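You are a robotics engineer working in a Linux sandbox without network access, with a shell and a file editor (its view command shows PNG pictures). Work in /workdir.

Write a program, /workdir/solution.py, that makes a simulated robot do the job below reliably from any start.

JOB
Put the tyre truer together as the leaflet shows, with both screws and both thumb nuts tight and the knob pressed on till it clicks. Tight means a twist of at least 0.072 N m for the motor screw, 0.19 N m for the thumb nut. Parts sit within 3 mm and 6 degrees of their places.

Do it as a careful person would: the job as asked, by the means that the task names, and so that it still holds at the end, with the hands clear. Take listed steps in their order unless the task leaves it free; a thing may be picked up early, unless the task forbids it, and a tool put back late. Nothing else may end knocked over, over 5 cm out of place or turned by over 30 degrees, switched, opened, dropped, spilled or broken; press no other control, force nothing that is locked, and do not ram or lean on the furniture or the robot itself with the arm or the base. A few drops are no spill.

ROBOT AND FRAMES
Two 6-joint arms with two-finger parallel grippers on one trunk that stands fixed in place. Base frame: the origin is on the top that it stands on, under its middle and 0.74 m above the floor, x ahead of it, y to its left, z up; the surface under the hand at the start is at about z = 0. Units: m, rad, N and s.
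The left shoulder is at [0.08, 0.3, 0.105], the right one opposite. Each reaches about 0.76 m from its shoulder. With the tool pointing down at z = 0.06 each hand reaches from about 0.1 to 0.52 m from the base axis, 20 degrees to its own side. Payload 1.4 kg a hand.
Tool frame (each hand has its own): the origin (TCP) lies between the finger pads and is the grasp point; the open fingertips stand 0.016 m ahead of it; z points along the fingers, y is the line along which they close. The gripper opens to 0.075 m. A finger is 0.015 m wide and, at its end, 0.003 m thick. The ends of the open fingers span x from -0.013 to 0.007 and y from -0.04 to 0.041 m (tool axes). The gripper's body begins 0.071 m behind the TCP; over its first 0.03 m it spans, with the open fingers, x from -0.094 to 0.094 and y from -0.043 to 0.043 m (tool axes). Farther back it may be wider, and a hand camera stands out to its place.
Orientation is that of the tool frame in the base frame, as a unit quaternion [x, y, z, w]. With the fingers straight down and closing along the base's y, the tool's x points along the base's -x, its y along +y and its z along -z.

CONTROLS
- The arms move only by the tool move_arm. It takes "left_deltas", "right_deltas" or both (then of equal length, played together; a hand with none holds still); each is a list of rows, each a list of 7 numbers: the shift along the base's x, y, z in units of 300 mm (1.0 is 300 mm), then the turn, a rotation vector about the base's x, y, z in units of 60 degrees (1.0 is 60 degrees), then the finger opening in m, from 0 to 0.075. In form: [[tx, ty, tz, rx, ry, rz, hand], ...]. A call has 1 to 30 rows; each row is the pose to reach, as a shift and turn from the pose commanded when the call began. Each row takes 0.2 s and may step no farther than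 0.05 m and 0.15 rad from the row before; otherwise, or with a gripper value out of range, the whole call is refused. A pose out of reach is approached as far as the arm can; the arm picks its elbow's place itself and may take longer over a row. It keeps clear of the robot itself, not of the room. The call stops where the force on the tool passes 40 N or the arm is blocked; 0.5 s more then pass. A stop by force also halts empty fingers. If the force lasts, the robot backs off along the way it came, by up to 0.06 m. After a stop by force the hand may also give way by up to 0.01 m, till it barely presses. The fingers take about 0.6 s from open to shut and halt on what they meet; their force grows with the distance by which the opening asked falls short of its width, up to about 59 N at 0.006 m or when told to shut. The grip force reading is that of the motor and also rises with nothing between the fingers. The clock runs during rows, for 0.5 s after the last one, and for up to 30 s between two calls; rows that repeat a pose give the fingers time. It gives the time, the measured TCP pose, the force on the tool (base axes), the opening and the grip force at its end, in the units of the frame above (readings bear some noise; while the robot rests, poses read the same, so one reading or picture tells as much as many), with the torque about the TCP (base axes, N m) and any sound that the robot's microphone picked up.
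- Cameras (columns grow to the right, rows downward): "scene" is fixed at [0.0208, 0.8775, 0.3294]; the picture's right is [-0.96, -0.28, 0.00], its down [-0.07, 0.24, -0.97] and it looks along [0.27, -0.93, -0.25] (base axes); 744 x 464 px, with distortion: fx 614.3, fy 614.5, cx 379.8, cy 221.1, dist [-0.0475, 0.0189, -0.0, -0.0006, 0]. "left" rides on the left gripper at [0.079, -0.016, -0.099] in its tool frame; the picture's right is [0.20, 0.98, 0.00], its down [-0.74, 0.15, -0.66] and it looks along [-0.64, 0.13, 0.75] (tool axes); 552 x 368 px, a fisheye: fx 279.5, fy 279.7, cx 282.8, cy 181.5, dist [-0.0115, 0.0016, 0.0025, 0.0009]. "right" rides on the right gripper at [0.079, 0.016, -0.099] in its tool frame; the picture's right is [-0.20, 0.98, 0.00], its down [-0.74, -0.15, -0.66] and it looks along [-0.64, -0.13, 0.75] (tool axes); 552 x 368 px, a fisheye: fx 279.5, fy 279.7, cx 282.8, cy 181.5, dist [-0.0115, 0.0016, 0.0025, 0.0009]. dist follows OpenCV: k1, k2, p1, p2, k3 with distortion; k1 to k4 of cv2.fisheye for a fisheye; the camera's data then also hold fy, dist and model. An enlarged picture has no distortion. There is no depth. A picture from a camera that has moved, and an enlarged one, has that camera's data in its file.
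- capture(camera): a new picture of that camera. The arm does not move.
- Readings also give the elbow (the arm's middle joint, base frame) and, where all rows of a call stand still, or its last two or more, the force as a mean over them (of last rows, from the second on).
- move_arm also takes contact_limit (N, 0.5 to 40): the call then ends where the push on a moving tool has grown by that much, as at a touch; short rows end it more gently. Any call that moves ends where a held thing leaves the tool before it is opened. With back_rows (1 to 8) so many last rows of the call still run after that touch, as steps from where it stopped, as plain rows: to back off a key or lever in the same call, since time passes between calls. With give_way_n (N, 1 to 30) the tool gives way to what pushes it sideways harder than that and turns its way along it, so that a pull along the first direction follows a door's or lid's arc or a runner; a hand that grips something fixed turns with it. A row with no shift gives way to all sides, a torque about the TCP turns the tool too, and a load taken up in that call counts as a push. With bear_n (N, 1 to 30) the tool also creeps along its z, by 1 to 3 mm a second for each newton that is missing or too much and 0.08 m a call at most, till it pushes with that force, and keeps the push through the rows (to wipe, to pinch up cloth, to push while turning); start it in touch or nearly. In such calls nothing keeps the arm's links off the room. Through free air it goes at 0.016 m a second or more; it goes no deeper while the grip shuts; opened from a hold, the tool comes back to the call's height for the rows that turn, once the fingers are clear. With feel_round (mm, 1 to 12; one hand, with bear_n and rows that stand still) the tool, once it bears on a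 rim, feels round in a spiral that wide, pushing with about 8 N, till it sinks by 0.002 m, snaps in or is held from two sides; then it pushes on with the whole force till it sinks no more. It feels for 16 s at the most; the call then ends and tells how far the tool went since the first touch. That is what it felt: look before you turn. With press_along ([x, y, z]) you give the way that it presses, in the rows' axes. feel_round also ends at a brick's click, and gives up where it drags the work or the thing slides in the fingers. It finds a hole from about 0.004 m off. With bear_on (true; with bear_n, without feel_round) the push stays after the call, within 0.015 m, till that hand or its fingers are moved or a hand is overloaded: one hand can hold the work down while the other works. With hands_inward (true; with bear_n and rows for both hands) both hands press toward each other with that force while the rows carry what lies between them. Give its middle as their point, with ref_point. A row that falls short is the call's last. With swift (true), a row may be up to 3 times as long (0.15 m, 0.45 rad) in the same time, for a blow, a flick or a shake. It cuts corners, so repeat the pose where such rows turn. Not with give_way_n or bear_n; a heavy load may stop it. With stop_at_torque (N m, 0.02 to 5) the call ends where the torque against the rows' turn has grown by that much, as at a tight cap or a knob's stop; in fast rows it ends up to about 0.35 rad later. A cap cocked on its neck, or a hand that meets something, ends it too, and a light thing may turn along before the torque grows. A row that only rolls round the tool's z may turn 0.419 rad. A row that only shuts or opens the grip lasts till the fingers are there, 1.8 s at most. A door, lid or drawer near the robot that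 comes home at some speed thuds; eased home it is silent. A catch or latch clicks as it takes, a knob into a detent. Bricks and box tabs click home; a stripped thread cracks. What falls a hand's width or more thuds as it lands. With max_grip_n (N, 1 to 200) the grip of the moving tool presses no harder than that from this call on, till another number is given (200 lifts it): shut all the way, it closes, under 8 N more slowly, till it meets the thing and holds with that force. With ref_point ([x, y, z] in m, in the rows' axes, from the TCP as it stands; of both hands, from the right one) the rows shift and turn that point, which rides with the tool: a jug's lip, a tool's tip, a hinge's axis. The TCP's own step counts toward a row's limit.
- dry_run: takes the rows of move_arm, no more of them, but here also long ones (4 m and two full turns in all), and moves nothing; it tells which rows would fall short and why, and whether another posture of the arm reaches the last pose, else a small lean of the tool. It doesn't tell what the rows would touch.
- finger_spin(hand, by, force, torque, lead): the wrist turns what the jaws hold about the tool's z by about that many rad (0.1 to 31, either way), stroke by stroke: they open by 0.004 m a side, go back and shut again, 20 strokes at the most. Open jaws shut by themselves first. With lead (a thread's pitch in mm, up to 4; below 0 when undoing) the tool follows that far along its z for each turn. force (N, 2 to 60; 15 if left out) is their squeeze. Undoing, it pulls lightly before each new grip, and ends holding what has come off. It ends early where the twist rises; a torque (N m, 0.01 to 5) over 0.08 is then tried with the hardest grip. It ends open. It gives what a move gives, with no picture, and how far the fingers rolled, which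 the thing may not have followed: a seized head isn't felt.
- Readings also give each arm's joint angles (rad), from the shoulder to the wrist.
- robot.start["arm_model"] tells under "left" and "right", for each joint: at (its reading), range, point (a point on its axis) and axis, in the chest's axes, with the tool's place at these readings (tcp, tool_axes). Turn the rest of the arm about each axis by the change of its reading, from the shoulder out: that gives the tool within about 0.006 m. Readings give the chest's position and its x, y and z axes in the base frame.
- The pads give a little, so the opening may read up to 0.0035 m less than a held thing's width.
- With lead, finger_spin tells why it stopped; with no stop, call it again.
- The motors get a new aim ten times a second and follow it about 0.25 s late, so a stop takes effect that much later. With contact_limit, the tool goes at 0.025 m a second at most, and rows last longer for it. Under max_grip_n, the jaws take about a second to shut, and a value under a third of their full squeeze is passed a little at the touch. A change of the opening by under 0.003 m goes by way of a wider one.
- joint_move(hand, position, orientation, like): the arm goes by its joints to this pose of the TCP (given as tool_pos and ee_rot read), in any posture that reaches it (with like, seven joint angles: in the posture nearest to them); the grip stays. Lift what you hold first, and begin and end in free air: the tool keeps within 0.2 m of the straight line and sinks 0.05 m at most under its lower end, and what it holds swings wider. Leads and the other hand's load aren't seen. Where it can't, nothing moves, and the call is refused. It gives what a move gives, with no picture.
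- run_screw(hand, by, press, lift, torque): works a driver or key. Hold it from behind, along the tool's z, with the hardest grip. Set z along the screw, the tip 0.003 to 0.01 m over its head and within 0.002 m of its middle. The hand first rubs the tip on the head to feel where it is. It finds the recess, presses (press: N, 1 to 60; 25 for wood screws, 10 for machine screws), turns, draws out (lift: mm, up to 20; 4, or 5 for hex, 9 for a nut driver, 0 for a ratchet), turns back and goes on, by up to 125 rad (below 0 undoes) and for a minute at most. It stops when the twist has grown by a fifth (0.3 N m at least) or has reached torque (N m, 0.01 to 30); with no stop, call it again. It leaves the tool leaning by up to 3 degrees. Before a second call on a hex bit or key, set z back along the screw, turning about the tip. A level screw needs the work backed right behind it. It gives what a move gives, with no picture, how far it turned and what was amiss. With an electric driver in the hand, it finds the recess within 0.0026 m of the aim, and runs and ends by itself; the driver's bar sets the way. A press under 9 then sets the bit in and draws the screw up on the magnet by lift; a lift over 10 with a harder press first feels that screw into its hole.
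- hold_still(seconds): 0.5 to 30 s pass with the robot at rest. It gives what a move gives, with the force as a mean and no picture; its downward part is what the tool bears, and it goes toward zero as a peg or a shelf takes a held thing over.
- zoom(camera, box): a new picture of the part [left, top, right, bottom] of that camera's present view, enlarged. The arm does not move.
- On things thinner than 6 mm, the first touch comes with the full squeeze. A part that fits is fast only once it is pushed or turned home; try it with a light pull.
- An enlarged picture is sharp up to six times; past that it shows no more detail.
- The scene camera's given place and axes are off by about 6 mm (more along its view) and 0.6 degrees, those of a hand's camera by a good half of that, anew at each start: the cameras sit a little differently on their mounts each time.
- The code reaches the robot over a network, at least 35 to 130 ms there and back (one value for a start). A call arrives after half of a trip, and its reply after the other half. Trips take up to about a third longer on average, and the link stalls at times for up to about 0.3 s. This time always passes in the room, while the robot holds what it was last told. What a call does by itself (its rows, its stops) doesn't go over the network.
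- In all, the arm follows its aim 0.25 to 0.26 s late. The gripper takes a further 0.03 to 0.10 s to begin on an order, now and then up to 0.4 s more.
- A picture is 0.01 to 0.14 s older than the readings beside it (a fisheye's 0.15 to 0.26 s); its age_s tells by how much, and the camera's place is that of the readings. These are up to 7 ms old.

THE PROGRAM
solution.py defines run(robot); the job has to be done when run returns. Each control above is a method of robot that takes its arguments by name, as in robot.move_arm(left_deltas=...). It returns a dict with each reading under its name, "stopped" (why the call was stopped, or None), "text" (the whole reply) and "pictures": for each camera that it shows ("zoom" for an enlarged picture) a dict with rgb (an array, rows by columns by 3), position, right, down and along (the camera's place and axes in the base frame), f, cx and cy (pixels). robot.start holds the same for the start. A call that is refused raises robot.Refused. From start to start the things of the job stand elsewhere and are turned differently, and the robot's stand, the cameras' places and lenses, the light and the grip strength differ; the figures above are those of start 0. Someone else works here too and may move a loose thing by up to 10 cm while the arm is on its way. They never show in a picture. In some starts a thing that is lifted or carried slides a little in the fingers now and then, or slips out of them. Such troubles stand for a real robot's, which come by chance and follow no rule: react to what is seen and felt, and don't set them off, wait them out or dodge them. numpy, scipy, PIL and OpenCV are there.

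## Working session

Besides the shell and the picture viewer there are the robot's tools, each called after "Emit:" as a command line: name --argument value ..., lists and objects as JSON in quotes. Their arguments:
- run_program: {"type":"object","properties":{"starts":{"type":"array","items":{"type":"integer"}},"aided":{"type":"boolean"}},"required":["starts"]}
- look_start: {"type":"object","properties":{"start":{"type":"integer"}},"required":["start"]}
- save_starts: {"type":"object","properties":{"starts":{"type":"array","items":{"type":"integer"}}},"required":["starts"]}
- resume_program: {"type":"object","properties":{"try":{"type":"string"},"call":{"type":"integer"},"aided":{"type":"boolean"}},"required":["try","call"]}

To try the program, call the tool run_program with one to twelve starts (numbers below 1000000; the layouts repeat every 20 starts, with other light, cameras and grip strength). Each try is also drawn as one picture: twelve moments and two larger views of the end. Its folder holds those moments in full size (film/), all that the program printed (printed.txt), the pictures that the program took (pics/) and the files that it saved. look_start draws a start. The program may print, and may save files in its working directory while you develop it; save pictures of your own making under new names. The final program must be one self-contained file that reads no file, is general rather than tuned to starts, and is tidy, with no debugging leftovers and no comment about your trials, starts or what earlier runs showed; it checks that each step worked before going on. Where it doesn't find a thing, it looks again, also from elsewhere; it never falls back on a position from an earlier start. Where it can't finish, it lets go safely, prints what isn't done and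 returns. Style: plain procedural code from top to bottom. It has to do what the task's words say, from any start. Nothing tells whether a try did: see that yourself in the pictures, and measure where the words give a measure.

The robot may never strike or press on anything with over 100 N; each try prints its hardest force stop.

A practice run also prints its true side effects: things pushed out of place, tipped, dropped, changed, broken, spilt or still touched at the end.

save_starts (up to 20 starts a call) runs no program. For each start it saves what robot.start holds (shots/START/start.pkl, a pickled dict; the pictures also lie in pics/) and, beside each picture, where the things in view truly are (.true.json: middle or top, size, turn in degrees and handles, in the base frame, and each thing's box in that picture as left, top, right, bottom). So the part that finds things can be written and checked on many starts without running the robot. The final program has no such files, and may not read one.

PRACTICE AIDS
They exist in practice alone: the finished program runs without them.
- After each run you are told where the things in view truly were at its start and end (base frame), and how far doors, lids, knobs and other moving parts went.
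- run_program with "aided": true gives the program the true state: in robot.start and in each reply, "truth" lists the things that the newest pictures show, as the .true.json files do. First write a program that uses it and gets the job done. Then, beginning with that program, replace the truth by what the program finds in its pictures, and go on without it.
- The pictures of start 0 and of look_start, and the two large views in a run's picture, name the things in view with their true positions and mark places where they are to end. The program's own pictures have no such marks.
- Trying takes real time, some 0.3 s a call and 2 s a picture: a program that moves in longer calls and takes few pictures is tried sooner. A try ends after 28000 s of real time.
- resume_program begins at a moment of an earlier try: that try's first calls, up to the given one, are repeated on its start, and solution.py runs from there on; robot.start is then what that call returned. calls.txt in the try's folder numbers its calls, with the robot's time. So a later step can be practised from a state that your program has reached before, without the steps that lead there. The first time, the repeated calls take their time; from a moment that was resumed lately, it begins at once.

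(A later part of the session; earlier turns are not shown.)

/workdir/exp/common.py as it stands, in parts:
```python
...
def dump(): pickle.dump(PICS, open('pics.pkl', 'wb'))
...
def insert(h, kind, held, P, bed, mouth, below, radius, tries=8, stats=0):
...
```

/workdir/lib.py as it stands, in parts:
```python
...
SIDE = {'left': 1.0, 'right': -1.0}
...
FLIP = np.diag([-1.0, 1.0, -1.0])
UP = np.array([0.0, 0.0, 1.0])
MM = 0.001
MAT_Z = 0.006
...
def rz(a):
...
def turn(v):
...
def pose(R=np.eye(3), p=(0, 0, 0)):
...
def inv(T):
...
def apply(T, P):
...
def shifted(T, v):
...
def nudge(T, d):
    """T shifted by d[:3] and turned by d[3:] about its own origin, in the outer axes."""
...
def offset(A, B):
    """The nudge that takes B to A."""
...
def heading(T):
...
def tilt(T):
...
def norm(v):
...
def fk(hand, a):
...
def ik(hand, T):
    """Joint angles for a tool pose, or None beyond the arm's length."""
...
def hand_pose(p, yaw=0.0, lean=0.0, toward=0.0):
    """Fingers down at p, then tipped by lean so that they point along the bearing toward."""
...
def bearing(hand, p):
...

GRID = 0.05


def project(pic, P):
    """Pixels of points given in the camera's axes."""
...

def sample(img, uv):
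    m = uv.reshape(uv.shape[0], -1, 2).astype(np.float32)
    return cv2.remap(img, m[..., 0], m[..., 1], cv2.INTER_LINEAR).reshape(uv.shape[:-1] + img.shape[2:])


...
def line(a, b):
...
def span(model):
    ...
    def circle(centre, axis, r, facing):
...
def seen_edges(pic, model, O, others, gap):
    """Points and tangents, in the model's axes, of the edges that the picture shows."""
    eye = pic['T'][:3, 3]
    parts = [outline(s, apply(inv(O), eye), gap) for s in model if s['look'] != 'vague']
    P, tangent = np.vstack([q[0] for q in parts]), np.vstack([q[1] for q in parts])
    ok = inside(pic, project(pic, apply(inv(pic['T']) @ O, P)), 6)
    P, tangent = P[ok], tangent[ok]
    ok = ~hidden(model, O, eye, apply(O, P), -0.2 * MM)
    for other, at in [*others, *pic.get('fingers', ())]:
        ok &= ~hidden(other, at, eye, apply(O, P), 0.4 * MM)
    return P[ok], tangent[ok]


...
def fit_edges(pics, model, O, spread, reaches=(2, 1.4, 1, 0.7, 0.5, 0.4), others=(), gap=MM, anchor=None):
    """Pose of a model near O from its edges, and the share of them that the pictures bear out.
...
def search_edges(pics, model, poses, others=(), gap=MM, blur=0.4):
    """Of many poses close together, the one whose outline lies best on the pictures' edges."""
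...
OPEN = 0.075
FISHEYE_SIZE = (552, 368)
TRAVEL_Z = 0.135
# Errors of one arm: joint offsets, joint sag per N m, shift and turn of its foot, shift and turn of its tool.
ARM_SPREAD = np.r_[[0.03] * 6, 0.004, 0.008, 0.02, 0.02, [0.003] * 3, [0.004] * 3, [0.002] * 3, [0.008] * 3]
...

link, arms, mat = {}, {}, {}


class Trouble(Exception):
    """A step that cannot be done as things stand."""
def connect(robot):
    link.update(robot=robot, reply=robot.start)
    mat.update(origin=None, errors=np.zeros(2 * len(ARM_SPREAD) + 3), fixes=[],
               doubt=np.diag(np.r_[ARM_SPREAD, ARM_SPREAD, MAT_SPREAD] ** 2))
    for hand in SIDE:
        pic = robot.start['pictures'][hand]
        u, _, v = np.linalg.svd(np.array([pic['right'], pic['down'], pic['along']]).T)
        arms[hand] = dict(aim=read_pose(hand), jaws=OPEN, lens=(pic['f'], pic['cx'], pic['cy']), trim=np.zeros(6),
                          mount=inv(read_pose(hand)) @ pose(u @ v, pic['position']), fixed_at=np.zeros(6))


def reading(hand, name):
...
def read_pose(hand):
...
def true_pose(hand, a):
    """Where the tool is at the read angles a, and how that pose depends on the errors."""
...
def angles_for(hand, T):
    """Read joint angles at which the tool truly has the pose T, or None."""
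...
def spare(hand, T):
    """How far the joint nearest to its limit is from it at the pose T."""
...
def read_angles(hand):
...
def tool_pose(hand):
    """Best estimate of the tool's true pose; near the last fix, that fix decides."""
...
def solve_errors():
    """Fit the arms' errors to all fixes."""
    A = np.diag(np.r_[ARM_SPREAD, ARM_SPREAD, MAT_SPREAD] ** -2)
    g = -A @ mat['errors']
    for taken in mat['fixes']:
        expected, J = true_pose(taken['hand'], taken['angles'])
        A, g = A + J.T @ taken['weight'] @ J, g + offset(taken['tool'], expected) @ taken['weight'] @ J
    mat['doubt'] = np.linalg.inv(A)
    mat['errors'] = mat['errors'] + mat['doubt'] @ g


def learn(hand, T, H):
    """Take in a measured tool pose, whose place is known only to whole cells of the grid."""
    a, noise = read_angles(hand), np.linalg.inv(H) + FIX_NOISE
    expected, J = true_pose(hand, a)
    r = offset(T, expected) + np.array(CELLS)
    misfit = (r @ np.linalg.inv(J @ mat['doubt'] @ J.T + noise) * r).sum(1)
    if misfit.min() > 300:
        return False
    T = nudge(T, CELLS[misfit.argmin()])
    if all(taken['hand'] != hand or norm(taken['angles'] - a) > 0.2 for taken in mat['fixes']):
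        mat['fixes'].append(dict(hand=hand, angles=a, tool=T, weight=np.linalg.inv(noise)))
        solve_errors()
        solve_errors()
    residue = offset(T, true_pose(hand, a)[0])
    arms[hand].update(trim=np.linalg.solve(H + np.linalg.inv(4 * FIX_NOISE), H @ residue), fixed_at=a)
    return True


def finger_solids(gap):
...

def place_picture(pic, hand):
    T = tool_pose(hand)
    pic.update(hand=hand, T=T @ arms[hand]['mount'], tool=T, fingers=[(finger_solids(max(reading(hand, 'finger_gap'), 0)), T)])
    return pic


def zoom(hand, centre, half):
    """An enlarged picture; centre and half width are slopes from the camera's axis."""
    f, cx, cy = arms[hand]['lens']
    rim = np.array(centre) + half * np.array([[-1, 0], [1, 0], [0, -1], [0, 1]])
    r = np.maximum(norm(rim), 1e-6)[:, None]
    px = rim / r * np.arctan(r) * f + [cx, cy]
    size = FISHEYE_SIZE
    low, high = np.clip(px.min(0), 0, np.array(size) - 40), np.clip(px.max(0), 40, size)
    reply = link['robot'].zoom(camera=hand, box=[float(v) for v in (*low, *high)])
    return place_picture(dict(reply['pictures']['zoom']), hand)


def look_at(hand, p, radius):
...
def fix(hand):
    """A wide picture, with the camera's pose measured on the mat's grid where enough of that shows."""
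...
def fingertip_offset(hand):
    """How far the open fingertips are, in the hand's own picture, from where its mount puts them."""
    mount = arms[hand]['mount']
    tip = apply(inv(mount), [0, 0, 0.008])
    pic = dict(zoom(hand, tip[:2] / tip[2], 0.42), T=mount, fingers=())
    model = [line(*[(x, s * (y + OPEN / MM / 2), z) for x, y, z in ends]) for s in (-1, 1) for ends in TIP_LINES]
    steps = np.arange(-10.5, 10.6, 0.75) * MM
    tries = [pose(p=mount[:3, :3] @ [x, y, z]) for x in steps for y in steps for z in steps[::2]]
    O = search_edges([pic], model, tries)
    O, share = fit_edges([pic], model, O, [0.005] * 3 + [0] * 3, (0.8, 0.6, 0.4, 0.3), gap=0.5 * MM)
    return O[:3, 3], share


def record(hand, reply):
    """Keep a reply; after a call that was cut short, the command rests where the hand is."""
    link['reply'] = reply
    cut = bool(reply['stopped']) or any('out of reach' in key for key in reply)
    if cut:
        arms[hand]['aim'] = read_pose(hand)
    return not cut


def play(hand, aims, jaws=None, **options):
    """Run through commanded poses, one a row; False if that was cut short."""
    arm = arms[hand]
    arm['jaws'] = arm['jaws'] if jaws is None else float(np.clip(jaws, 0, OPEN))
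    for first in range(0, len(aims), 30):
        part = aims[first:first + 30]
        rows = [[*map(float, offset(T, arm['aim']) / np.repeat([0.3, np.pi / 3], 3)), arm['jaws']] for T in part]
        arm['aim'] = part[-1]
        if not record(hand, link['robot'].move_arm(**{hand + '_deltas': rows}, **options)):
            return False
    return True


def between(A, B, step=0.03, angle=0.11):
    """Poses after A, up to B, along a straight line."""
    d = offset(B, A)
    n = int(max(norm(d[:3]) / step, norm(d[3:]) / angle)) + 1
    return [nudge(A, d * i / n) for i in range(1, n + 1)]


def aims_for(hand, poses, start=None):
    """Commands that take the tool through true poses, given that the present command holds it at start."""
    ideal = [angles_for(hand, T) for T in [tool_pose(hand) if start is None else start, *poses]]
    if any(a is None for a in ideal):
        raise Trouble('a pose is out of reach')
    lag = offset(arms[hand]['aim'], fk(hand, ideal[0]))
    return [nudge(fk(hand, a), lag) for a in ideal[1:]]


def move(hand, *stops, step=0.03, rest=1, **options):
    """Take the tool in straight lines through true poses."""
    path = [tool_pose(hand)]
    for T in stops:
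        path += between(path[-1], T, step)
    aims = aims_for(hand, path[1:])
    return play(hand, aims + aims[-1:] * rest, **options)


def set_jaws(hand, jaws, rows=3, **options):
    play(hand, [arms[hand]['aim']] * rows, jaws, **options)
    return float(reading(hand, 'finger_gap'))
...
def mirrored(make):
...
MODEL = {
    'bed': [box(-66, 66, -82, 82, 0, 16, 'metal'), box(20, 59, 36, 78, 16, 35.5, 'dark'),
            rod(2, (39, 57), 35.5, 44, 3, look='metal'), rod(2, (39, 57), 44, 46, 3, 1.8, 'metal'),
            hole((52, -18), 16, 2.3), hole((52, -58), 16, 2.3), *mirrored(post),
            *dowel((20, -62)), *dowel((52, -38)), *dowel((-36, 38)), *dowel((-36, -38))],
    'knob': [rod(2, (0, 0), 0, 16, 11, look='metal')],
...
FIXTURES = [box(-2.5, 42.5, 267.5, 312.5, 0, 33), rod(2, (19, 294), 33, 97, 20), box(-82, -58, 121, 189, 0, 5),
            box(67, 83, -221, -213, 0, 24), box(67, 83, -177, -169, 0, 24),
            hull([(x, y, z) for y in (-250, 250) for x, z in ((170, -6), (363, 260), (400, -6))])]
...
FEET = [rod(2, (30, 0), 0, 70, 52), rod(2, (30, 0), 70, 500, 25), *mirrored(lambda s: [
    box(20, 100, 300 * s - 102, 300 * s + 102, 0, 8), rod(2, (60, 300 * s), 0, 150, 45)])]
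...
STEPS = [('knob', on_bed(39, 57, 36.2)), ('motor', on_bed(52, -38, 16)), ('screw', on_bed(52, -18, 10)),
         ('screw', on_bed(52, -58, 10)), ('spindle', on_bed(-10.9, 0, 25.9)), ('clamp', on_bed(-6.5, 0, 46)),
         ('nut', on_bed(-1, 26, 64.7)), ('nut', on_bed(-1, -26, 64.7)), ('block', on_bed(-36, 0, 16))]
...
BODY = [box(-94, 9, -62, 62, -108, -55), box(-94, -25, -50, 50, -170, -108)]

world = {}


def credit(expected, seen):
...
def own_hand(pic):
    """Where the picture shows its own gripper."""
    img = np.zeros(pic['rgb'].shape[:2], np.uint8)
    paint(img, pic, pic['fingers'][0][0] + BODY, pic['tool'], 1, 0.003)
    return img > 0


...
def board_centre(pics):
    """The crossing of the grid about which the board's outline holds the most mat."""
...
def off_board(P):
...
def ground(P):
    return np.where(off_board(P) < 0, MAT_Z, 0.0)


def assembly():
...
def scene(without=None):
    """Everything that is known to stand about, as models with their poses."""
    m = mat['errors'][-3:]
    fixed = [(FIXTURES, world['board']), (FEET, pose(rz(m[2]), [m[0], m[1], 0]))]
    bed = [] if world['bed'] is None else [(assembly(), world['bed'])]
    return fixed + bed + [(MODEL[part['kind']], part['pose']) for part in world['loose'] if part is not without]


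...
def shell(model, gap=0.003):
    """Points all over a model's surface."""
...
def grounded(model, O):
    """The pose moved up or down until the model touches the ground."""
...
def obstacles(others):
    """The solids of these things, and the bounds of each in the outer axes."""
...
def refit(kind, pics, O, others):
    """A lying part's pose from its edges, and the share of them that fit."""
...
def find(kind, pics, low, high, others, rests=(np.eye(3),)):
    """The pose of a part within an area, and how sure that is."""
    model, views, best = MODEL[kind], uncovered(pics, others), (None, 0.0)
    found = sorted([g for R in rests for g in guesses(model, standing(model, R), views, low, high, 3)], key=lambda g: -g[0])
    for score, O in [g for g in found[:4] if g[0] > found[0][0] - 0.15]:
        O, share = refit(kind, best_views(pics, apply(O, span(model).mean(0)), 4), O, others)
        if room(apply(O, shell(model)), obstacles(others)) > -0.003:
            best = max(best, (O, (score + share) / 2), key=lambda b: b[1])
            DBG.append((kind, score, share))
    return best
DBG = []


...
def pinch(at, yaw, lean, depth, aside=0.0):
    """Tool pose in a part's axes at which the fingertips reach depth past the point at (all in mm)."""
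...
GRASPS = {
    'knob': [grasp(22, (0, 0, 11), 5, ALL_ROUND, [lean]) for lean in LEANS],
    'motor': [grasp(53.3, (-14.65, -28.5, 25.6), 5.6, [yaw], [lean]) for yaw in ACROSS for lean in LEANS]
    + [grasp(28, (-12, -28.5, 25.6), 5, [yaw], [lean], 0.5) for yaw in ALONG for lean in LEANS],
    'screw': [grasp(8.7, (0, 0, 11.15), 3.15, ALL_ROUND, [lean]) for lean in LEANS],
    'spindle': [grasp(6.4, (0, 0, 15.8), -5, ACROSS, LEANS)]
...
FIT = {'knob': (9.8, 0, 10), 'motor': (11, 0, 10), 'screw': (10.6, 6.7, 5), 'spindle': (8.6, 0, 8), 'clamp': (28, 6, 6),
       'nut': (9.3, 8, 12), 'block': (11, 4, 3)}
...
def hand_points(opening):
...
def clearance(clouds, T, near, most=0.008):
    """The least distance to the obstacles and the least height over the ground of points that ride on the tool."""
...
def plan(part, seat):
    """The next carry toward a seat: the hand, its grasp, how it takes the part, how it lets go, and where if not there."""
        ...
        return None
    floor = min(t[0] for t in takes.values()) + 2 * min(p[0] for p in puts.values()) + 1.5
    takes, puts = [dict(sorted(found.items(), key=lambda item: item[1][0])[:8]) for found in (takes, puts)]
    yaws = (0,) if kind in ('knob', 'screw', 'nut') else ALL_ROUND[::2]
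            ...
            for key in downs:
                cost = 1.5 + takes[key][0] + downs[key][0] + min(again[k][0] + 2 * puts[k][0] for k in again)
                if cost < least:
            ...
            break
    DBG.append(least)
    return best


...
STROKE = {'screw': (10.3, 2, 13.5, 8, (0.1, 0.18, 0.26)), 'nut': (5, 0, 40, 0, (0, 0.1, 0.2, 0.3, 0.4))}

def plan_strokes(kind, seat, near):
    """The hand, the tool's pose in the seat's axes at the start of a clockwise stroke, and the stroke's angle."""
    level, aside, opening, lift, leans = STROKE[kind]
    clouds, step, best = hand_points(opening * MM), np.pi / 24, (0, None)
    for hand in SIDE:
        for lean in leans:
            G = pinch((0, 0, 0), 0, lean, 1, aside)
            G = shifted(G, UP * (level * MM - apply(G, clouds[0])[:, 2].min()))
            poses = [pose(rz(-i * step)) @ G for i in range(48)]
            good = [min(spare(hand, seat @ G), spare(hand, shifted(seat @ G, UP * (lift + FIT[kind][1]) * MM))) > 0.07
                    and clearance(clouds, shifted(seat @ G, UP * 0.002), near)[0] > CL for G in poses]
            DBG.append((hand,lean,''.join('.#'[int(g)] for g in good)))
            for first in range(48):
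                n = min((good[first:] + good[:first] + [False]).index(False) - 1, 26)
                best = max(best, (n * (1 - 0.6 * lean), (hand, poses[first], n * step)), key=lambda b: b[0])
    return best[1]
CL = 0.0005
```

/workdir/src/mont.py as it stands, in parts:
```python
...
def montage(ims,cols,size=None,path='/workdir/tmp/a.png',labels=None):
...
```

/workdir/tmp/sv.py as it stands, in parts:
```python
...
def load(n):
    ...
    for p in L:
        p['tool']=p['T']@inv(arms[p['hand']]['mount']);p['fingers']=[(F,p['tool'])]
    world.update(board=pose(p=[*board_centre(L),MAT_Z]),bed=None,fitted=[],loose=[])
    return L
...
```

```bash
cd /workdir && python - <<'E'
s=open('mod/f_plan.py').read()
a=s.index('def plan_strokes')
s=s[:a]+'''def plan_strokes(kind, seat, near):
    """The hand, the tool's pose in the seat's axes at the start of a clockwise stroke, and the stroke's angle."""
    level, aside, opening, lift, leans = STROKE[kind]
    shut, wide, step, best = hand_points(GRASPS[kind][0]['width']), hand_points(opening * MM), np.pi / 24, (0, None)
    for hand in SIDE:
        for lean in leans:
            G = pinch((0, 0, 0), 0, lean, 1, aside)
            G = shifted(G, UP * (level * MM - apply(G, shut[0])[:, 2].min()))
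            poses = [shifted(seat @ pose(rz(-i * step)) @ G, UP * 0.002) for i in range(48)]
            passes = [min(spare(hand, T), spare(hand, shifted(T, UP * (lift + FIT[kind][1]) * MM))) > 0.06
                      and min(clearance(shut, T, near)[0], clearance(wide, shifted(T, UP * lift * MM), near)[0]) > 0.5 * MM
                      for T in poses] * 2
            ends = [ok and clearance(wide, T, near)[0] > 0 for ok, T in zip(passes, poses)] * 2
            for first, n in [(first, n) for first in range(48) for n in range(4, 27)]:
                if n * (1 - 0.6 * lean) > best[0] and ends[first] and ends[first + n] and all(passes[first:first + n]):
                    best = n * (1 - 0.6 * lean), (hand, pose(rz(-first * step)) @ G, n * step)
    return best[1]
'''
s=s.replace('''    floor = min(t[0] for t in takes.values()) + 2 * min(p[0] for p in puts.values()) + 1.5
''','''    detour = 5 if kind == 'screw' else 1.5
    floor = min(t[0] for t in takes.values()) + 2 * min(p[0] for p in puts.values()) + detour
''').replace("cost = 1.5 + takes[key][0]","cost = detour + takes[key][0]").replace("    DBG.append(least)\n","")
open('mod/f_plan.py','w').write(s)

s=open('mod/c_arm.py').read()
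s=s.replace("mount=inv(read_pose(hand)) @ pose(u @ v, pic['position']), fixed_at=np.zeros(6))","mount=inv(read_pose(hand)) @ pose(u @ v, pic['position']), fixed_at=np.zeros(6),\n                          lead=np.zeros(6), side=1, load=None, parked=False)")
s=s.replace("        A, g = A + J.T @ taken['weight'] @ J, g + offset(taken['tool'], expected) @ taken['weight'] @ J","        r = offset(taken['camera'] @ inv(arms[taken['hand']]['mount']), expected)\n        A, g = A + J.T @ taken['weight'] @ J, g + r @ taken['weight'] @ J")
s=s.replace("angles=a, tool=T, weight","angles=a, camera=T @ arms[hand]['mount'], weight")
s=s.replace("TRAVEL_Z = 0.135\n","")
s=s.replace('''def place_picture(pic, hand):
    T = tool_pose(hand)
    pic.update(hand=hand, T=T @ arms[hand]['mount'], tool=T, fingers=[(finger_solids(max(reading(hand, 'finger_gap'), 0)), T)])
    return pic
''','''def place_picture(pic, hand):
    mount = arms[hand]['mount']
    pic.update(hand=hand, T=tool_pose(hand) @ mount, fingers=finger_solids(max(reading(hand, 'finger_gap'), 0) + MM))
    return pic
''')
s=s.replace("T=mount, fingers=())","T=mount, fingers=[])")
a=s.index('def play(')
s=s[:a]+'''def play(hand, aims, jaws=None, **options):
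    """Run through commanded poses, one a row; False if that was cut short."""
    arm = arms[hand]
    arm.update(jaws=arm['jaws'] if jaws is None else float(np.clip(jaws, 0, OPEN)), parked=False)
    for first in range(0, len(aims), 30):
        part = aims[first:first + 30]
        rows = [[*map(float, offset(T, arm['aim']) / np.repeat([0.3, np.pi / 3], 3)), arm['jaws']] for T in part]
        reply = link['robot'].move_arm(**{hand + '_deltas': rows}, **options)
        link['reply'], arm['aim'] = reply, part[-1]
        if reply.get('heard'): say('HEARD', reply['heard'])  # dev
        if reply['stopped'] or any('out of reach' in key for key in reply):
            say('CUT', reply['stopped'], {k: v for k, v in reply.items() if 'reach' in k}, 'aim', ik(hand, part[-1]), 'read', read_angles(hand))  # dev
            arm['aim'] = read_pose(hand)
            return False
    return True


def between(A, B, step=0.045, angle=0.14):
    """Poses after A, up to B, along a straight line."""
    d = offset(B, A)
    n = int(max(norm(d[:3]) / step, norm(d[3:]) / angle)) + 1
    return [nudge(A, d * i / n) for i in range(1, n + 1)]


def glide(hand, stops, jaws=None, step=0.045, **options):
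    """Run in straight lines through commanded poses."""
    starts = [arms[hand]['aim'], *stops]
    return play(hand, [T for A, B in zip(starts, stops) for T in between(A, B, step)], jaws, **options)


def command(hand, T):
    """The command that stands for a true pose, with the lead that the arm has been found to need here."""
    a = angles_for(hand, T)
    if a is None:
        raise Trouble('a pose is out of reach')
    return nudge(fk(hand, a), arms[hand]['lead'])


def set_jaws(hand, jaws, rows=3, **options):
    play(hand, [arms[hand]['aim']] * rows, jaws, **options)
    return float(reading(hand, 'finger_gap'))
'''
a=s.index('def record(');b=s.index('def play(')
s=s[:a]+s[b:]
s=s.replace('''def zoom(hand''','''def zoom(hand''')
open('mod/c_arm.py','w').write(s)

s=open('mod/b_see.py').read()
s=s.replace('''    for other, at in [*others, *pic.get('fingers', ())]:
''','''    for other, at in [*others, (pic['fingers'], tool_of(pic))]:
''')
s=s.replace('''def sample(img''','''def tool_of(pic):
    return pic['T'] @ inv(arms[pic['hand']]['mount'])


def sample(img''')
s=s.replace("GRID = 0.05\n","GRID = 0.05\n\nlink, arms, mat, world = {}, {}, {}, {}\n")
open('mod/b_see.py','w').write(s)
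s=open('mod/c_arm.py').read().replace("link, arms, mat = {}, {}, {}\n\n\n","\n");open('mod/c_arm.py','w').write(s)
s=open('mod/e_find.py').read().replace("\nworld = {}\n","").replace("pic['fingers'][0][0] + BODY, pic['tool']","pic['fingers'] + BODY, tool_of(pic)")
s=s.replace("            DBG.append((kind, score, share))\n","            DBG.append((kind, score, share))  # dev\n").replace("DBG = []\n","DBG = []  # dev\n")
open('mod/e_find.py','w').write(s)
s=open('tmp/sv.py').read().replace("p['tool']=p['T']@inv(arms[p['hand']]['mount']);p['fingers']=[(F,p['tool'])]","p['fingers']=F");open('tmp/sv.py','w').write(s)
E
cat > mod/g_move.py <<'E'


# ---------------------------------------------------------------- getting about

def raised(hand, T, z):
    """T lifted to the height z and tipped outward as little as the arm needs."""
    p = np.r_[T[:2, 3], z]
    axis = -rz(bearing(hand, p))[:, 1]
    tries = (pose(turn(lean * axis) @ T[:3, :3], p) for lean in np.arange(0, 1.2, 0.03))
    best = (-np.inf, T)
    for lifted in tries:
        best = max(best, (spare(hand, lifted), lifted), key=lambda b: b[0])
        if best[0] > 0.03:
            break
    if best[0] < -0.03:
        raise Trouble('a pose is out of reach')
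    return best[1]


def column(hand, T, z):
    """Poses straight up from T to the height z."""
    n = int(max(z - T[2, 3], 0) / 0.015 + 0.9)
    return [T] + [raised(hand, T, T[2, 3] + (z - T[2, 3]) * (i + 1) / n) for i in range(n)]


def bulk(hand, jaws):
    """Points on the hand and on what it holds, in the tool's axes."""
    load = arms[hand]['load']
    if load:
        return hand_points(load['width']) + [apply(load['held'], shell(MODEL[load['part']['kind']]))]
    return hand_points(jaws)


def surroundings(hand):
    load = arms[hand]['load']
    return obstacles(scene(load['part'] if load else None))


def travel(hand, B, jaws=None, least=0.0):
    """Go up as far as the things on the way ask for, across by the joints, and down to the true pose B."""
    arm, A = arms[hand], tool_pose(hand)
    clouds, near = bulk(hand, max(arm['jaws'], jaws or 0)), surroundings(hand)
    for z in [*np.arange(max(min(A[2, 3], B[2, 3]), least), 0.18, 0.015), 0.18]:
        rise, fall = column(hand, A, z), column(hand, B, z)[::-1]
        a, b = read_angles(hand) if len(rise) == 1 else angles_for(hand, rise[-1]), angles_for(hand, fall[0])
        n = int(max(np.abs(b - a).max() / 0.1, norm(offset(rise[-1], fall[0])[:3]) / 0.035)) + 1
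        across = [true_pose(hand, c)[0] for c in np.linspace(a, b, n + 1)[1:-1]]
        across = [T if T[2, 3] > z else raised(hand, T, z) for T in across]
        if all(min(clearance(clouds, T, near, 0.015)) > 0.014 for T in [rise[-1], *across, fall[0]]):
            break
    arm['lead'] = np.zeros(6)
    first = [command(hand, T) for T in rise[1:]]
    if jaws is not None and first and not arm['load']:
        done, first = glide(hand, first), []
    done = glide(hand, first + [command(hand, T) for T in across + fall + fall[-1:]], jaws)
    say('  travel', hand, 'z', round(z, 3), 'to', B[:3, 3] * 1e3, 't', link['reply']['t'])  # dev
    check_load(hand)
    if not done:
        raise Trouble('the arm was stopped on its way')


def check_load(hand):
    """Make sure that the fingers still hold what they took."""
    load = arms[hand]['load']
    if load and not -0.004 < reading(hand, 'finger_gap') - load['width'] < 0.003:
        load['part'].update(pose=tool_pose(hand) @ load['held'], lost=True)
        arms[hand]['load'] = None
        raise Trouble(f"the {load['part']['kind']} slipped out of the fingers")


def leaning(hand, x, y, z, yaw):
    """The most upright pose at a place, mirrored for the right hand."""
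    return raised(hand, hand_pose([x, y * SIDE[hand], z], yaw * SIDE[hand]), z)


def park(hand):
    if not arms[hand]['parked']:
        travel(hand, leaning(hand, 0.25, 0.42, 0.17, 0.5))
        arms[hand]['parked'] = True


def use(hand):
    park('left' if hand == 'right' else 'right')


def hover_over(hand, T, jaws=None):
    """Travel to the lowest pose over T that is well clear of everything, and choose the side to come in from."""
    use(hand)
    clouds, near = bulk(hand, jaws), surroundings(hand)
    lift = next(h for h in np.arange(0.012, 0.2, 0.004) if h > 0.07 or min(clearance(clouds, shifted(T, UP * h), near, 0.01)) > 0.009)
    aside = 0.004 * rz(bearing(hand, T[:3, 3]))[:, 1]
    arms[hand]['side'] = max((1, -1), key=lambda s: clearance(clouds, shifted(T, s * aside + UP * 0.012), near)[0])
    above = raised(hand, T, T[2, 3] + lift)
    travel(hand, above, jaws)
    return above


def come_down(hand, T, lift):
    """Come down to a true pose, always from the same side, so that the joints' play is taken up alike each time."""
    goal, now, s = command(hand, T), arms[hand]['aim'], arms[hand]['side']
    top, sidestep = shifted(goal, UP * lift), s * np.r_[0.005 * rz(bearing(hand, T[:3, 3]))[:, 1], 0, 0, 0.03]
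    up = [shifted(now, UP * (top[2, 3] - now[2, 3]))] * 2 if now[2, 3] < top[2, 3] else [pose(top[:3, :3], np.r_[top[:2, 3], now[2, 3]])]
    heights = [*np.arange(lift, 0.011, -0.004), *np.arange(min(lift, 0.01), 0.0005, -0.002), 0, 0]
    stops = up + [nudge(top, sidestep * u) for u in (1, 1, 0.5)] + [shifted(goal, UP * z) for z in heights]
    done = glide(hand, stops, step=0.02)
    check_load(hand)
    return done


def correct(hand, T, gain):
    """Learn from how far the tool has come to rest from T."""
    arm, error = arms[hand], offset(T, tool_pose(hand))
    limit = np.repeat([0.009, 0.05], 3)
    arm['lead'] = np.clip(arm['lead'] + gain * error, -limit, limit)
    return error


def line_up(hand, T, lift=0.008):
    come_down(hand, T, lift)
    fix(hand)
    error = correct(hand, T, 0.85)
    say('    line up', error * 1e3)  # dev
    return error
E
cat > mod/h_work.py <<'E'


# ---------------------------------------------------------------- looking for things

COUNT = {'motor': 1, 'block': 1, 'spindle': 1, 'clamp': 1, 'knob': 1, 'nut': 2, 'screw': 2}
# Where the left hand looks from (x, y, yaw); the right hand's are mirrored.
VIEWS = [(0.33, 0.24, -0.5), (0.44, 0.26, -0.1), (0.37, 0.35, 1.25), (0.36, 0.46, 1.3), (0.25, 0.4, 1.35), (0.28, 0.26, -1.38),
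         (0.24, 0.24, -1.8), (0.24, 0.12, -1.63), (0.22, 0.02, -2.45), (0.34, 0.02, -1.7), (0.42, 0.08, -0.61)]
SURE = 0.56


def tour(hand, views, z, measure_tips=False):
    """Wide pictures from a row of places."""
    pics, tips = [], []
    for i, (x, y, yaw) in enumerate(views):
        travel(hand, leaning(hand, x, y, z, yaw), OPEN, z - 0.02)
        pics.append(fix(hand))
        keep(pics[-1], f'{hand}{i}')  # dev
        if measure_tips and i % 3 == 0:
            tips.append(fingertip_offset(hand)[0])
    if tips:
        arms[hand]['mount'] = shifted(arms[hand]['mount'], -np.median(tips, 0))
        say('tips', np.array(tips) * 1e3)  # dev
        solve_errors()
    park(hand)
    return [pic for pic in pics if pic['fixed']]


def first_look():
    """Measure both arms on the mat's grid, and the board's place on it."""
    world.update(board=None, bed=None, fitted=[], loose=[])
    for hand in SIDE:
        glide(hand, [command(hand, T) for T in column(hand, tool_pose(hand), 0.16)])
    left, right = [tour(hand, VIEWS, 0.17, True) for hand in SIDE]
    if min(len(left), len(right)) < 3:
        raise Trouble('the mat was not found')
    slip = np.r_[board_centre(left) - board_centre(right), 0]
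    say('slip', slip)  # dev
    for pic in right:
        pic['T'] = shifted(pic['T'], slip)
    for taken in mat['fixes']:
        taken['camera'] = shifted(taken['camera'], slip * (taken['hand'] == 'right'))
    for _ in range(3):
        solve_errors()
    world['board'] = pose(p=[*board_centre(left), MAT_Z])
    return left + right


def work_area():
    x, y = world['board'][:2, 3]
    return np.array([0.06, max(y - 0.45, -0.6)]), np.array([x + 0.17, min(y + 0.45, 0.6)])


def spot_things(pics, rests=(np.eye(3),)):
    """Add to the world what the pictures show of the things that are not known yet; True once all are."""
    if world['bed'] is None:
        O, sure = find('bed', pics, *work_area(), scene())
        say('found bed', round(sure, 2), O is not None and O[:3, 3] * 1e3)  # dev
        if sure < SURE:
            return False
        world['bed'] = O
    for kind in COUNT:
        while missing(kind):
            O, sure = find(kind, pics, *work_area(), scene(), rests)
            say('found', kind, round(sure, 2), O is not None and (O[:3, 3] * 1e3, round(np.degrees(heading(O))), round(np.degrees(tilt(O)))))  # dev
            if sure < SURE:
                break
            world['loose'].append(dict(kind=kind, pose=O, lost=False))
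    return not any(map(missing, COUNT))


def missing(kind):
    return COUNT[kind] - sum(part['kind'] == kind for part in world['loose']) - sum(k == kind for k, _ in world['fitted'])


def search_all(pics):
    """Find the bed and every part, looking again from other places as long as any is missing."""
    for shift in ((0.02, 0.04, 0.2), (-0.03, -0.03, -0.2)):
        if pics and spot_things(pics):
            return
        for hand in SIDE:
            use(hand)
            pics = pics[-22:] + tour(hand, np.array(VIEWS) + shift, 0.15)
    spot_things(pics)


def middle_of(kind, O):
    """The middle of a part at a pose, and its radius."""
    P = span(MODEL[kind])
    middle = (P.min(0) + P.max(0)) / 2
    return apply(O, middle), norm(P - middle).max()


def close_up(hand, kind, O):
    """A wide picture and an enlarged one of where a part is expected."""
    middle, radius = middle_of(kind, O)
    return [fix(hand), look_at(hand, middle, 1.1 * radius + 0.012)]


def follow_bed(pics, others, reach=3):
    """Bring the bed's pose up to date."""
    O, share = fit_edges(pics, assembly(), world['bed'], [0.003, 0.003, 0, 0, 0, 0.03], np.geomspace(reach, 0.4, 6), others, 1.5 * MM)
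    if share < 0.5:
        say('bed share', share)  # dev
        O, share = fit_edges(pics, assembly(), world['bed'], [0.01, 0.01, 0, 0, 0, 0.1], np.geomspace(12, 0.4, 18), others, 2.5 * MM)
    if share < 0.4:
        raise Trouble('the bed is not where it was')
    say('      bed', offset(O, world['bed'])[[0, 1, 5]] * 1e3, round(share, 2))  # dev
    world['bed'] = O


# ---------------------------------------------------------------- taking and putting

def look_again(hand, part):
    """Bring a lying part's pose up to date."""
    kind, old = part['kind'], part['pose']
    pics = close_up(hand, kind, old)
    O, share = refit(kind, pics[1:], old, scene(part))
    say('    look', kind, offset(O, old) * 1e3, round(share, 2), pics[0]['fixed'])  # dev
    keep(pics[1], 'look', (MODEL[kind], O))  # dev
    if share < 0.45:
        part['lost'] = True
        raise Trouble(f'the {kind} is not where it was')
    part['pose'] = O
    if norm(offset(O, old)[3:]) > 0.2:
        raise Trouble(f'the {kind} lies otherwise than planned for')


def look_in_hand(pic, load):
    """Bring a held part's pose in the tool's axes up to date."""
    kind = load['part']['kind']
    own = dict(pic, T=arms[pic['hand']]['mount'])
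    load['held'], share = fit_edges([own], MODEL[kind], load['held'], [0.002, 0.001, 0.0005, 0.02, 0.05, 0.02],
                                    (2.5, 1.8, 1.3, 1, 0.7, 0.5, 0.4), gap=middle_of(kind, load['held'])[1] / 25, anchor=load['anchor'],
                                    others=[(assembly(), inv(tool_of(pic)) @ world['bed'])])
    say('      in hand', offset(load['held'], load['anchor']) * 1e3, round(share, 2))  # dev
    keep(pic, 'hand', (MODEL[kind], tool_of(pic) @ load['held']))  # dev
    return share


def take(hand, part, width, G, opening):
    """Grip a lying part with the tool at G in its axes, and lift it a little."""
    kind = part['kind']
    above = hover_over(hand, part['pose'] @ G, opening)
    look_again(hand, part)
    top = apply(part['pose'], span(MODEL[kind]))[:, 2].max()
    lift = np.clip(top + 0.003 - apply(part['pose'] @ G, [0, 0, 0.0155])[2], 0.008, 0.016)
    line_up(hand, shifted(part['pose'] @ G, UP * (lift + 0.003)))
    for attempt in range(5):
        come_down(hand, part['pose'] @ G, lift)
        look_again(hand, part)
        error = correct(hand, part['pose'] @ G, 0.7)
        say('    at grasp', error * 1e3)  # dev
        if norm(error[:2]) < 0.0011 + 0.0004 * attempt and abs(error[2]) < 0.0014 + 0.0003 * attempt:
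            break
    else:
        raise Trouble(f'the fingers did not get round the {kind}')
    gap = set_jaws(hand, 0, 5, max_grip_n=200)
    say('  gripped', kind, gap * 1e3, reading(hand, 'finger_force'))  # dev
    pics = close_up(hand, kind, part['pose'])
    held = nudge(np.eye(4), offset(inv(tool_pose(hand)) @ part['pose'] @ G, np.eye(4)) * [1, 0, 1, 0, 1, 0]) @ inv(G)
    load = arms[hand]['load'] = dict(part=part, width=width, held=held, anchor=held)
    check_load(hand)
    look_in_hand(pics[1], load)
    load['anchor'] = load['held']


def let_go(hand, slack):
    arm = arms[hand]
    load, arm['load'] = arm['load'], None
    load['part']['pose'] = tool_pose(hand) @ load['held']
    set_jaws(hand, load['width'] + slack)


def set_down(hand, S, G):
    """Put the held part on the mat at the pose S."""
    load = arms[hand]['load']
    kind = load['part']['kind']
    hover_over(hand, S @ inv(load['held']))
    look_in_hand(close_up(hand, kind, tool_pose(hand) @ load['held'])[1], load)
    T = S @ inv(load['held'])
    line_up(hand, shifted(T, UP * 0.007))
    for press in (0.002, 0.004, 0.007):
        come_down(hand, shifted(T, -UP * press), 0.01)
        fix(hand)
        say('    set down', offset(T, tool_pose(hand)) * 1e3, reading(hand, 'force'))  # dev
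        if tool_pose(hand)[2, 3] < T[2, 3] + 0.0007:
            break
    let_go(hand, 0.011)
    load['part']['pose'] = grounded(MODEL[kind], pose(S[:3, :3], load['part']['pose'][:3, 3]))


def study(hand, load):
    """Measure the bed and the held part afresh; the part's pose and the enlarged picture."""
    kind = load['part']['kind']
    pics = close_up(hand, kind, tool_pose(hand) @ load['held'])
    look_in_hand(pics[1], load)
    follow_bed(pics, [(MODEL[kind], tool_pose(hand) @ load['held'])])
    return tool_pose(hand) @ load['held'], pics[1]


def put_in(hand, at):
    """Bring the held part on to its pins, or into its hole, and push it down to where it is let go."""
    arm = arms[hand]
    load, kind = arm['load'], arm['load']['part']['kind']
    mouth, release, slack = np.array(FIT[kind]) * MM
    dip = min(0.006, mouth - release + 0.002)

    def tool_at(height):
        return shifted(world['bed'] @ at, UP * height) @ inv(load['held'])

    above = hover_over(hand, tool_at(mouth))
    study(hand, load)
    if above[2, 3] > tool_at(mouth + 0.02)[2, 3]:
        line_up(hand, raised(hand, tool_at(mouth), above[2, 3] - 0.008))
    for _ in range(2):
        line_up(hand, tool_at(mouth + 0.005))
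    study(hand, load)
    for attempt in range(24):
        seek = 0.0004 * np.sqrt(max(attempt - 3, 0)) * rz(2.4 * attempt)[:, 0]
        come_down(hand, shifted(tool_at(mouth - dip), seek), dip + 0.007)
        O, pic = study(hand, load)
        rim = shifted(world['bed'] @ at, UP * mouth)
        say('    try', attempt, offset(O, rim) * 1e3, 'F', reading(hand, 'force'))  # dev
        if O[2, 3] < rim[2, 3] - min(0.002, 0.6 * (mouth - release)):
            break
        if O[2, 3] > rim[2, 3] + 0.001 and reading(hand, 'force')[2] < 2 and attempt < 2:
            arm['lead'][2] -= 0.002
        error = offset(shifted(rim, seek), O)
        arm['lead'] += error * [0.7, 0.7, 0, 0.5, 0.5, 0.5]
    else:
        raise Trouble(f'the {kind} would not go in')
    for press in (0.002, 0.005, 0.009, 0.014):
        goal = arm['aim'].copy()
        goal[2, 3] = command(hand, tool_at(release - press))[2, 3]
        glide(hand, [goal, goal], step=0.003)
        clicked = bool(link['reply'].get('heard'))
        check_load(hand)
        O, _ = study(hand, load)
        height = (O - world['bed'] @ at)[2, 3]
        say('    pushed', press, height * 1e3, 'F', reading(hand, 'force'))  # dev
        if clicked if kind == 'knob' else height < release + 0.001 or kind in STROKE:
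            break
    glide(hand, [shifted(arm['aim'], UP * (press - 0.002))] * 2)
    let_go(hand, slack)
    return clicked


def height_over_seat(hand, kind, at, low, high):
    """Measure how a part stands on its pins: its pose, and the share of its edges that fit."""
    pics = close_up(hand, kind, shifted(world['bed'] @ at, UP * (low + high) / 2))
    follow_bed(pics, [(MODEL[kind], shifted(world['bed'] @ at, UP * (low + high) / 2))], 2)
    seat, others, gap = world['bed'] @ at, [(assembly(), world['bed'])], middle_of(kind, at)[1] / 25
    O = search_edges(pics[1:], MODEL[kind], [shifted(seat, UP * z) for z in np.arange(low, high, 0.0002)], others, gap)
    free = 0.0 if kind in STROKE else 0.05
    O, share = fit_edges(pics[1:], MODEL[kind], O, [0.0003, 0.0003, 0.003, free, free, free / 5], (1.5, 1, 0.7, 0.5, 0.4)[2 * (free == 0):], others, gap)
    keep(pics[1], 'seat', (MODEL[kind], O))  # dev
    say('    over seat', offset(O, seat) * 1e3, round(share, 2))  # dev
    return O, share


# ---------------------------------------------------------------- turning screws and nuts

GRIP = {'screw': 55, 'nut': 30}


def tighten(part, at):
    """Turn a screw or a nut down stroke by stroke, until it is seated and the fingers slip on it."""
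    kind = part['kind']
    _, _, opening, lift, _ = STROKE[kind]
    opening, lift, height = opening * MM, lift * MM, FIT[kind][1] * MM
    strokes = plan_strokes(kind, world['bed'] @ at, obstacles(scene(part)))
    if strokes is None:
        raise Trouble(f'no hand can turn the {kind}')
    hand, G, sweep = strokes
    say('strokes', hand, np.degrees(sweep), 'lean', np.arccos(-G[2, 2]), 'yaw', np.degrees(heading(world['bed'] @ at @ G @ pose(FLIP))))  # dev
    angles = np.linspace(0, sweep, int(sweep / 0.135) + 2)

    def arc(up=0.0):
        rise = np.clip(height - 0.002, 0, 0.003) if kind == 'screw' else max(height, 0)
        return [shifted(world['bed'] @ at @ pose(rz(-a)) @ G, UP * (rise + up)) for a in angles]

    hover_over(hand, arc()[0], opening)
    O, _ = height_over_seat(hand, kind, at, -0.001, FIT[kind][0] * MM + 0.002)
    part['pose'], height = O, (O - world['bed'] @ at)[2, 3]
    line_up(hand, arc(0.012)[0])
    come_down(hand, arc()[0], 0.012)
    tight = 0
    for stroke in range(70):
        O, share = height_over_seat(hand, kind, at, height - 0.0015, height + 0.001)
        part['pose'], height = O, (O - world['bed'] @ at)[2, 3]
        for _ in range(3):
            error = correct(hand, arc()[0], 0.5)
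            say('    start', error * 1e3, 'lead', arms[hand]['lead'][:3] * 1e3)  # dev
            if norm(error[:2]) < 0.003 and -0.002 < error[2] < 0.0025:
                break
            come_down(hand, arc()[0], 0.008)
            fix(hand)
        aims = [command(hand, T) for T in arc(-0.001)]
        glide(hand, [arms[hand]['aim']] * 2 + aims[1:] + aims[-1:], 0, max_grip_n=GRIP[kind], **EXTRA.get(kind, {}))
        twist = reading(hand, 'wrist_torque')[2]
        say('  stroke', stroke, 'height', round(height * 1e3, 2), 'twist', reading(hand, 'wrist_torque'), 'F', reading(hand, 'force'), 'gap', reading(hand, 'finger_gap') * 1e3, reading(hand, 'finger_force'), 't', link['reply']['t'])  # dev
        tight = tight + 1 if twist > 0.14 and height < 0.0012 else 0
        if tight == 2:
            set_jaws(hand, opening)
            return
        back = [command(hand, T) for T in arc(lift)[::-1]]
        back = back[int(np.argmin([norm(offset(T, arms[hand]['aim'])[3:]) for T in back])):]
        down = [command(hand, arc(lift * u)[0]) for u in ((1, 0.7, 0.4, 0.2, 0, 0) if lift else (0,))]
        glide(hand, [arms[hand]['aim']] * 2 + back[:1] + back + down, opening)
    raise Trouble(f'the {kind} did not get tight')
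EXTRA = {'nut': dict(stop_at_torque=0.3)}


# ---------------------------------------------------------------- the job

def fit(part, at):
    """One carry of a part toward its seat; True once it is there."""
    kind = part['kind']
    route = plan(part, world['bed'] @ at)
    if route is None:
        raise Trouble(f'no hand can take the {kind}')
    hand, i, (_, G, opening), (_, H, _), stage = route
    say('PLAN', kind, hand, i, round(route[2][0], 1), round(route[3][0], 1), 'stage', stage is not None and stage[:3, 3] * 1e3, 't', link['reply']['t'])  # dev
    take(hand, part, GRASPS[kind][i]['width'], G, opening)
    load = arms[hand]['load']
    load['held'] = load['anchor'] = load['held'] @ G @ inv(H)
    if stage is not None:
        set_down(hand, stage, H)
        return False
    put_in(hand, at)
    if kind in STROKE:
        tighten(part, at)
    else:
        glide(hand, [shifted(arms[hand]['aim'], UP * 0.012)] * 2)
        O, share = height_over_seat(hand, kind, at, -0.002, FIT[kind][0] * MM + 0.002)
        part['pose'] = O
        if share < 0.45 or np.abs(apply(O, span(MODEL[kind])) - apply(world['bed'] @ at, span(MODEL[kind])))[:, 2].max() > 0.002:
            raise Trouble(f'the {kind} is not seated')
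    world['loose'] = [other for other in world['loose'] if other is not part]
    world['fitted'].append((kind, at))
    return True


def do_steps():
    for kind, at in STEPS[len(world['fitted']):]:
        part = next(part for part in world['loose'] if part['kind'] == kind)
        for _ in range(3):
            if fit(part, at):
                break
        checkpoint(f'step{len(world["fitted"])}')  # dev
E
python - <<'E'
s=open('/workdir/mod/e_find.py').read()
s=s.replace('''    fixed = [(FIXTURES, world['board']), (FEET, pose(rz(m[2]), [m[0], m[1], 0]))]
    bed = [] if world['bed'] is None else [(assembly(), world['bed'])]
    return fixed + bed + [(MODEL[part['kind']], part['pose']) for part in world['loose'] if part is not without]''','''    fixed = [(FEET, pose(rz(m[2]), [m[0], m[1], 0])), (FIXTURES, world['board']), (assembly(), world['bed'])]
    loose = [(MODEL[part['kind']], part['pose']) for part in world['loose'] if part is not without]
    return [(model, O) for model, O in fixed + loose if O is not None]''')
s=s.replace('''    return np.where(off_board(P) < 0, MAT_Z, 0.0)''','''    return MAT_Z if world['board'] is None else np.where(off_board(P) < 0, MAT_Z, 0.0)''')
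open('/workdir/mod/e_find.py','w').write(s)
E
cat > exp/dev.py <<'E'
import pickle, time, traceback, os
np.set_printoptions(precision=2, suppress=True, linewidth=200)
LOG = open('log.txt', 'w', buffering=1)
PICF = open('pics.pkl', 'wb')
T0 = time.time()
NP = [0]
def say(*a): print(round(time.time() - T0), *[round(float(x), 2) if isinstance(x, (float, np.floating)) else x for x in a], file=LOG)
def keep(pic, tag, *fits):
    q = {k: v for k, v in pic.items() if k not in ('tone', 'shades', 'rgb')}
    q.update(png=cv2.imencode('.png', pic['rgb'])[1], tag=tag, fits=fits, mount=arms[pic['hand']]['mount'], world=pickle.dumps(world), n=NP[0])
    pickle.dump(q, PICF); PICF.flush(); LOG.write(f'                                   pic {NP[0]} {tag}\n') if tag in ('lost',) else None; NP[0] += 1
class Counting:
    def __init__(self, robot): self.robot, self.n, self.start, self.Refused = robot, 0, robot.start, robot.Refused
    def __getattr__(self, name):
        def call(**k):
            self.n += 1; return getattr(self.robot, name)(**k)
        return call
def checkpoint(name):
    r = link['robot']; r.n += 0
    link['reply'] = r.hold_still(seconds=0.5)
    pickle.dump(dict(arms=arms, mat=mat, world=world), open(name + '.pkl', 'wb')); say('CHECKPOINT', name, 'call', r.n, 't', link['reply']['t'], 'pic', NP[0], 'cpu', time.process_time())
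def restore(robot, path):
    link.update(robot=robot, reply=robot.start); s = pickle.load(open(path, 'rb')); arms.update(s['arms']); mat.update(s['mat']); world.update(s['world'])
def run(robot):
    try: main(Counting(robot))
    except Exception: say(traceback.format_exc())
    say('END t', link['reply']['t'], 'cpu', time.process_time())
E
cat > exp/m1.py <<'E'
def main(robot):
    connect(robot)
    search_all(first_look())
    checkpoint('survey')
    do_steps()
    for hand in SIDE: park(hand)
E
cat > tmp/show.py <<'E'
import sys;sys.path.insert(0,'/workdir');sys.path.insert(0,'/workdir/src')
from lib import *
from mont import montage
import pickle,glob
np.set_printoptions(precision=2, suppress=True, linewidth=200)
def pics_of(run):
    d=sorted(glob.glob(f'/workdir/runs/{run}*/pics.pkl'))[-1] if run!='-' else sorted(glob.glob('/workdir/runs/*/pics.pkl'))[-1]
    L=[];f=open(d,'rb')
    while True:
        try:L.append(pickle.load(f))
        except Exception:break
    return d,L
def opened(p):
    p=dict(p,rgb=cv2.imdecode(p['png'],1));arms.setdefault(p['hand'],{})['mount']=p['mount'];world.update(pickle.loads(p['world']));mat.setdefault('errors',np.zeros(47));return p
def drawn(p,fits=None,bed=True):
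    p=opened(p);im=p['rgb'].copy();fits=list(p['fits'] if fits is None else fits)
    B=[(assembly(),world['bed'])] if world.get('bed') is not None else []
    for j,(m,O) in enumerate(fits+B[:bed]):
        P,_=seen_edges(p,m,O,B if j<len(fits) else fits,0.0008 if j<len(fits) else 0.002)
        for u in project(p,apply(inv(p['T'])@O,P)):cv2.circle(im,(int(round(u[0]*4)),int(round(u[1]*4))),4,(0,255,255) if j<len(fits) else (255,0,255),-1,cv2.LINE_AA,2)
    return im
if __name__=='__main__':
    d,L=pics_of(sys.argv[1]);I=list(range(len(L)))
    if len(sys.argv)>2:I=list(eval(sys.argv[2]))
    print(d,len(L));n=len(I);cols=2 if n<5 else 3 if n<7 else 4 if n<13 else 5 if n<21 else 6
    montage([drawn(L[i]) for i in I],cols,size=min(552,1500//cols),labels=[f"{i%len(L)} {L[i]['tag']}" for i in I])
E
cat > build.py <<'E'
import sys,glob
src=''.join(open(p).read() for p in sorted(glob.glob('/workdir/mod/*.py')))
open('/workdir/lib.py','w').write(src+'\ndef say(*a): pass\ndef keep(*a): pass\n')
if len(sys.argv)>1:
    for e in sys.argv[1:]: src+='\n\n'+open(e).read()
    open('/workdir/solution.py','w').write(src)
E
python build.py exp/dev.py exp/m1.py; python -c "import lib"; cd tmp; python pl.py 'range(20)' x | cut -c1-600 | grep -o -E "^ ?[0-9]+ bed|NONE[^|]*|NO STROKE|stroke [a-z]+ l[0-9]+y-?[0-9]+ [0-9]+|[0-9]+s$" | tr '\n' ' ' | sed 's/s  *\([0-9]* bed\)/s\n\1/g'
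```

```text
 0 bed stroke left l6y82 180 stroke left l15y45 158 stroke left l6y82 195 stroke left l6y75 195 4s
1 bed stroke right l6y83 165 stroke right l6y98 188 stroke right l0y158 195 stroke right l0y150 195 5s
2 bed stroke right l10y23 45 stroke right l6y98 188 stroke left l6y68 195 stroke right l6y121 165 4s
3 bed stroke right l6y82 165 stroke right l6y97 188 stroke left l6y52 188 stroke right l6y150 195 4s
4 bed stroke right l6y82 172 stroke right l6y97 195 stroke right l0y150 195 stroke right l0y142 195 4s
5 bed stroke left l6y37 135 stroke left l6y75 195 stroke left l0y82 195 stroke left l0y75 195 4s
6 bed stroke right l6y82 165 stroke right l6y97 180 stroke left l6y67 195 stroke right l0y150 195 5s
7 bed stroke left l6y37 135 stroke left l10y52 195 stroke left l0y67 195 stroke left l6y60 195 5s
8 bed stroke left l6y37 45 stroke right l6y97 172 stroke left l6y75 195 stroke right l6y157 195 4s
9 bed stroke right l6y82 165 stroke right l6y97 188 stroke right l0y157 195 stroke right l0y157 195 5s
10 bed stroke left l6y38 135 stroke left l6y68 195 stroke left l0y68 195 stroke left l0y68 195 5s
11 bed stroke left l6y84 180 stroke left l6y76 195 stroke left l0y84 195 stroke left l6y76 195 5s
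12 bed stroke right l6y82 120 stroke right l6y97 180 stroke left l6y67 195 stroke right l6y157 195 4s
13 bed stroke right l6y83 165 stroke right l6y98 188 stroke right l0y158 195 NONE at [0.14 0.03 0.  ] stroke right l0y158 195  5s
14 bed stroke left l6y37 135 stroke left l6y67 195 stroke left l0y75 195 stroke left l6y67 195 5s
15 bed stroke right l6y82 165 stroke right l6y97 180 stroke left l6y60 195 stroke right l6y150 195 4s
16 bed stroke right l6y82 165 stroke right l6y97 188 stroke right l6y150 195 stroke right l0y150 195 4s
17 bed stroke left l6y37 52 stroke right l10y97 158 stroke left l6y75 195 stroke left l6y67 195 4s
18 bed stroke right l6y83 120 stroke right l6y98 180 stroke left l6y75 195 stroke right l6y150 195 4s
19 bed stroke left l6y39 135 stroke left l6y69 195 stroke left l0y69 195 stroke left l0y69 195 5s 
```

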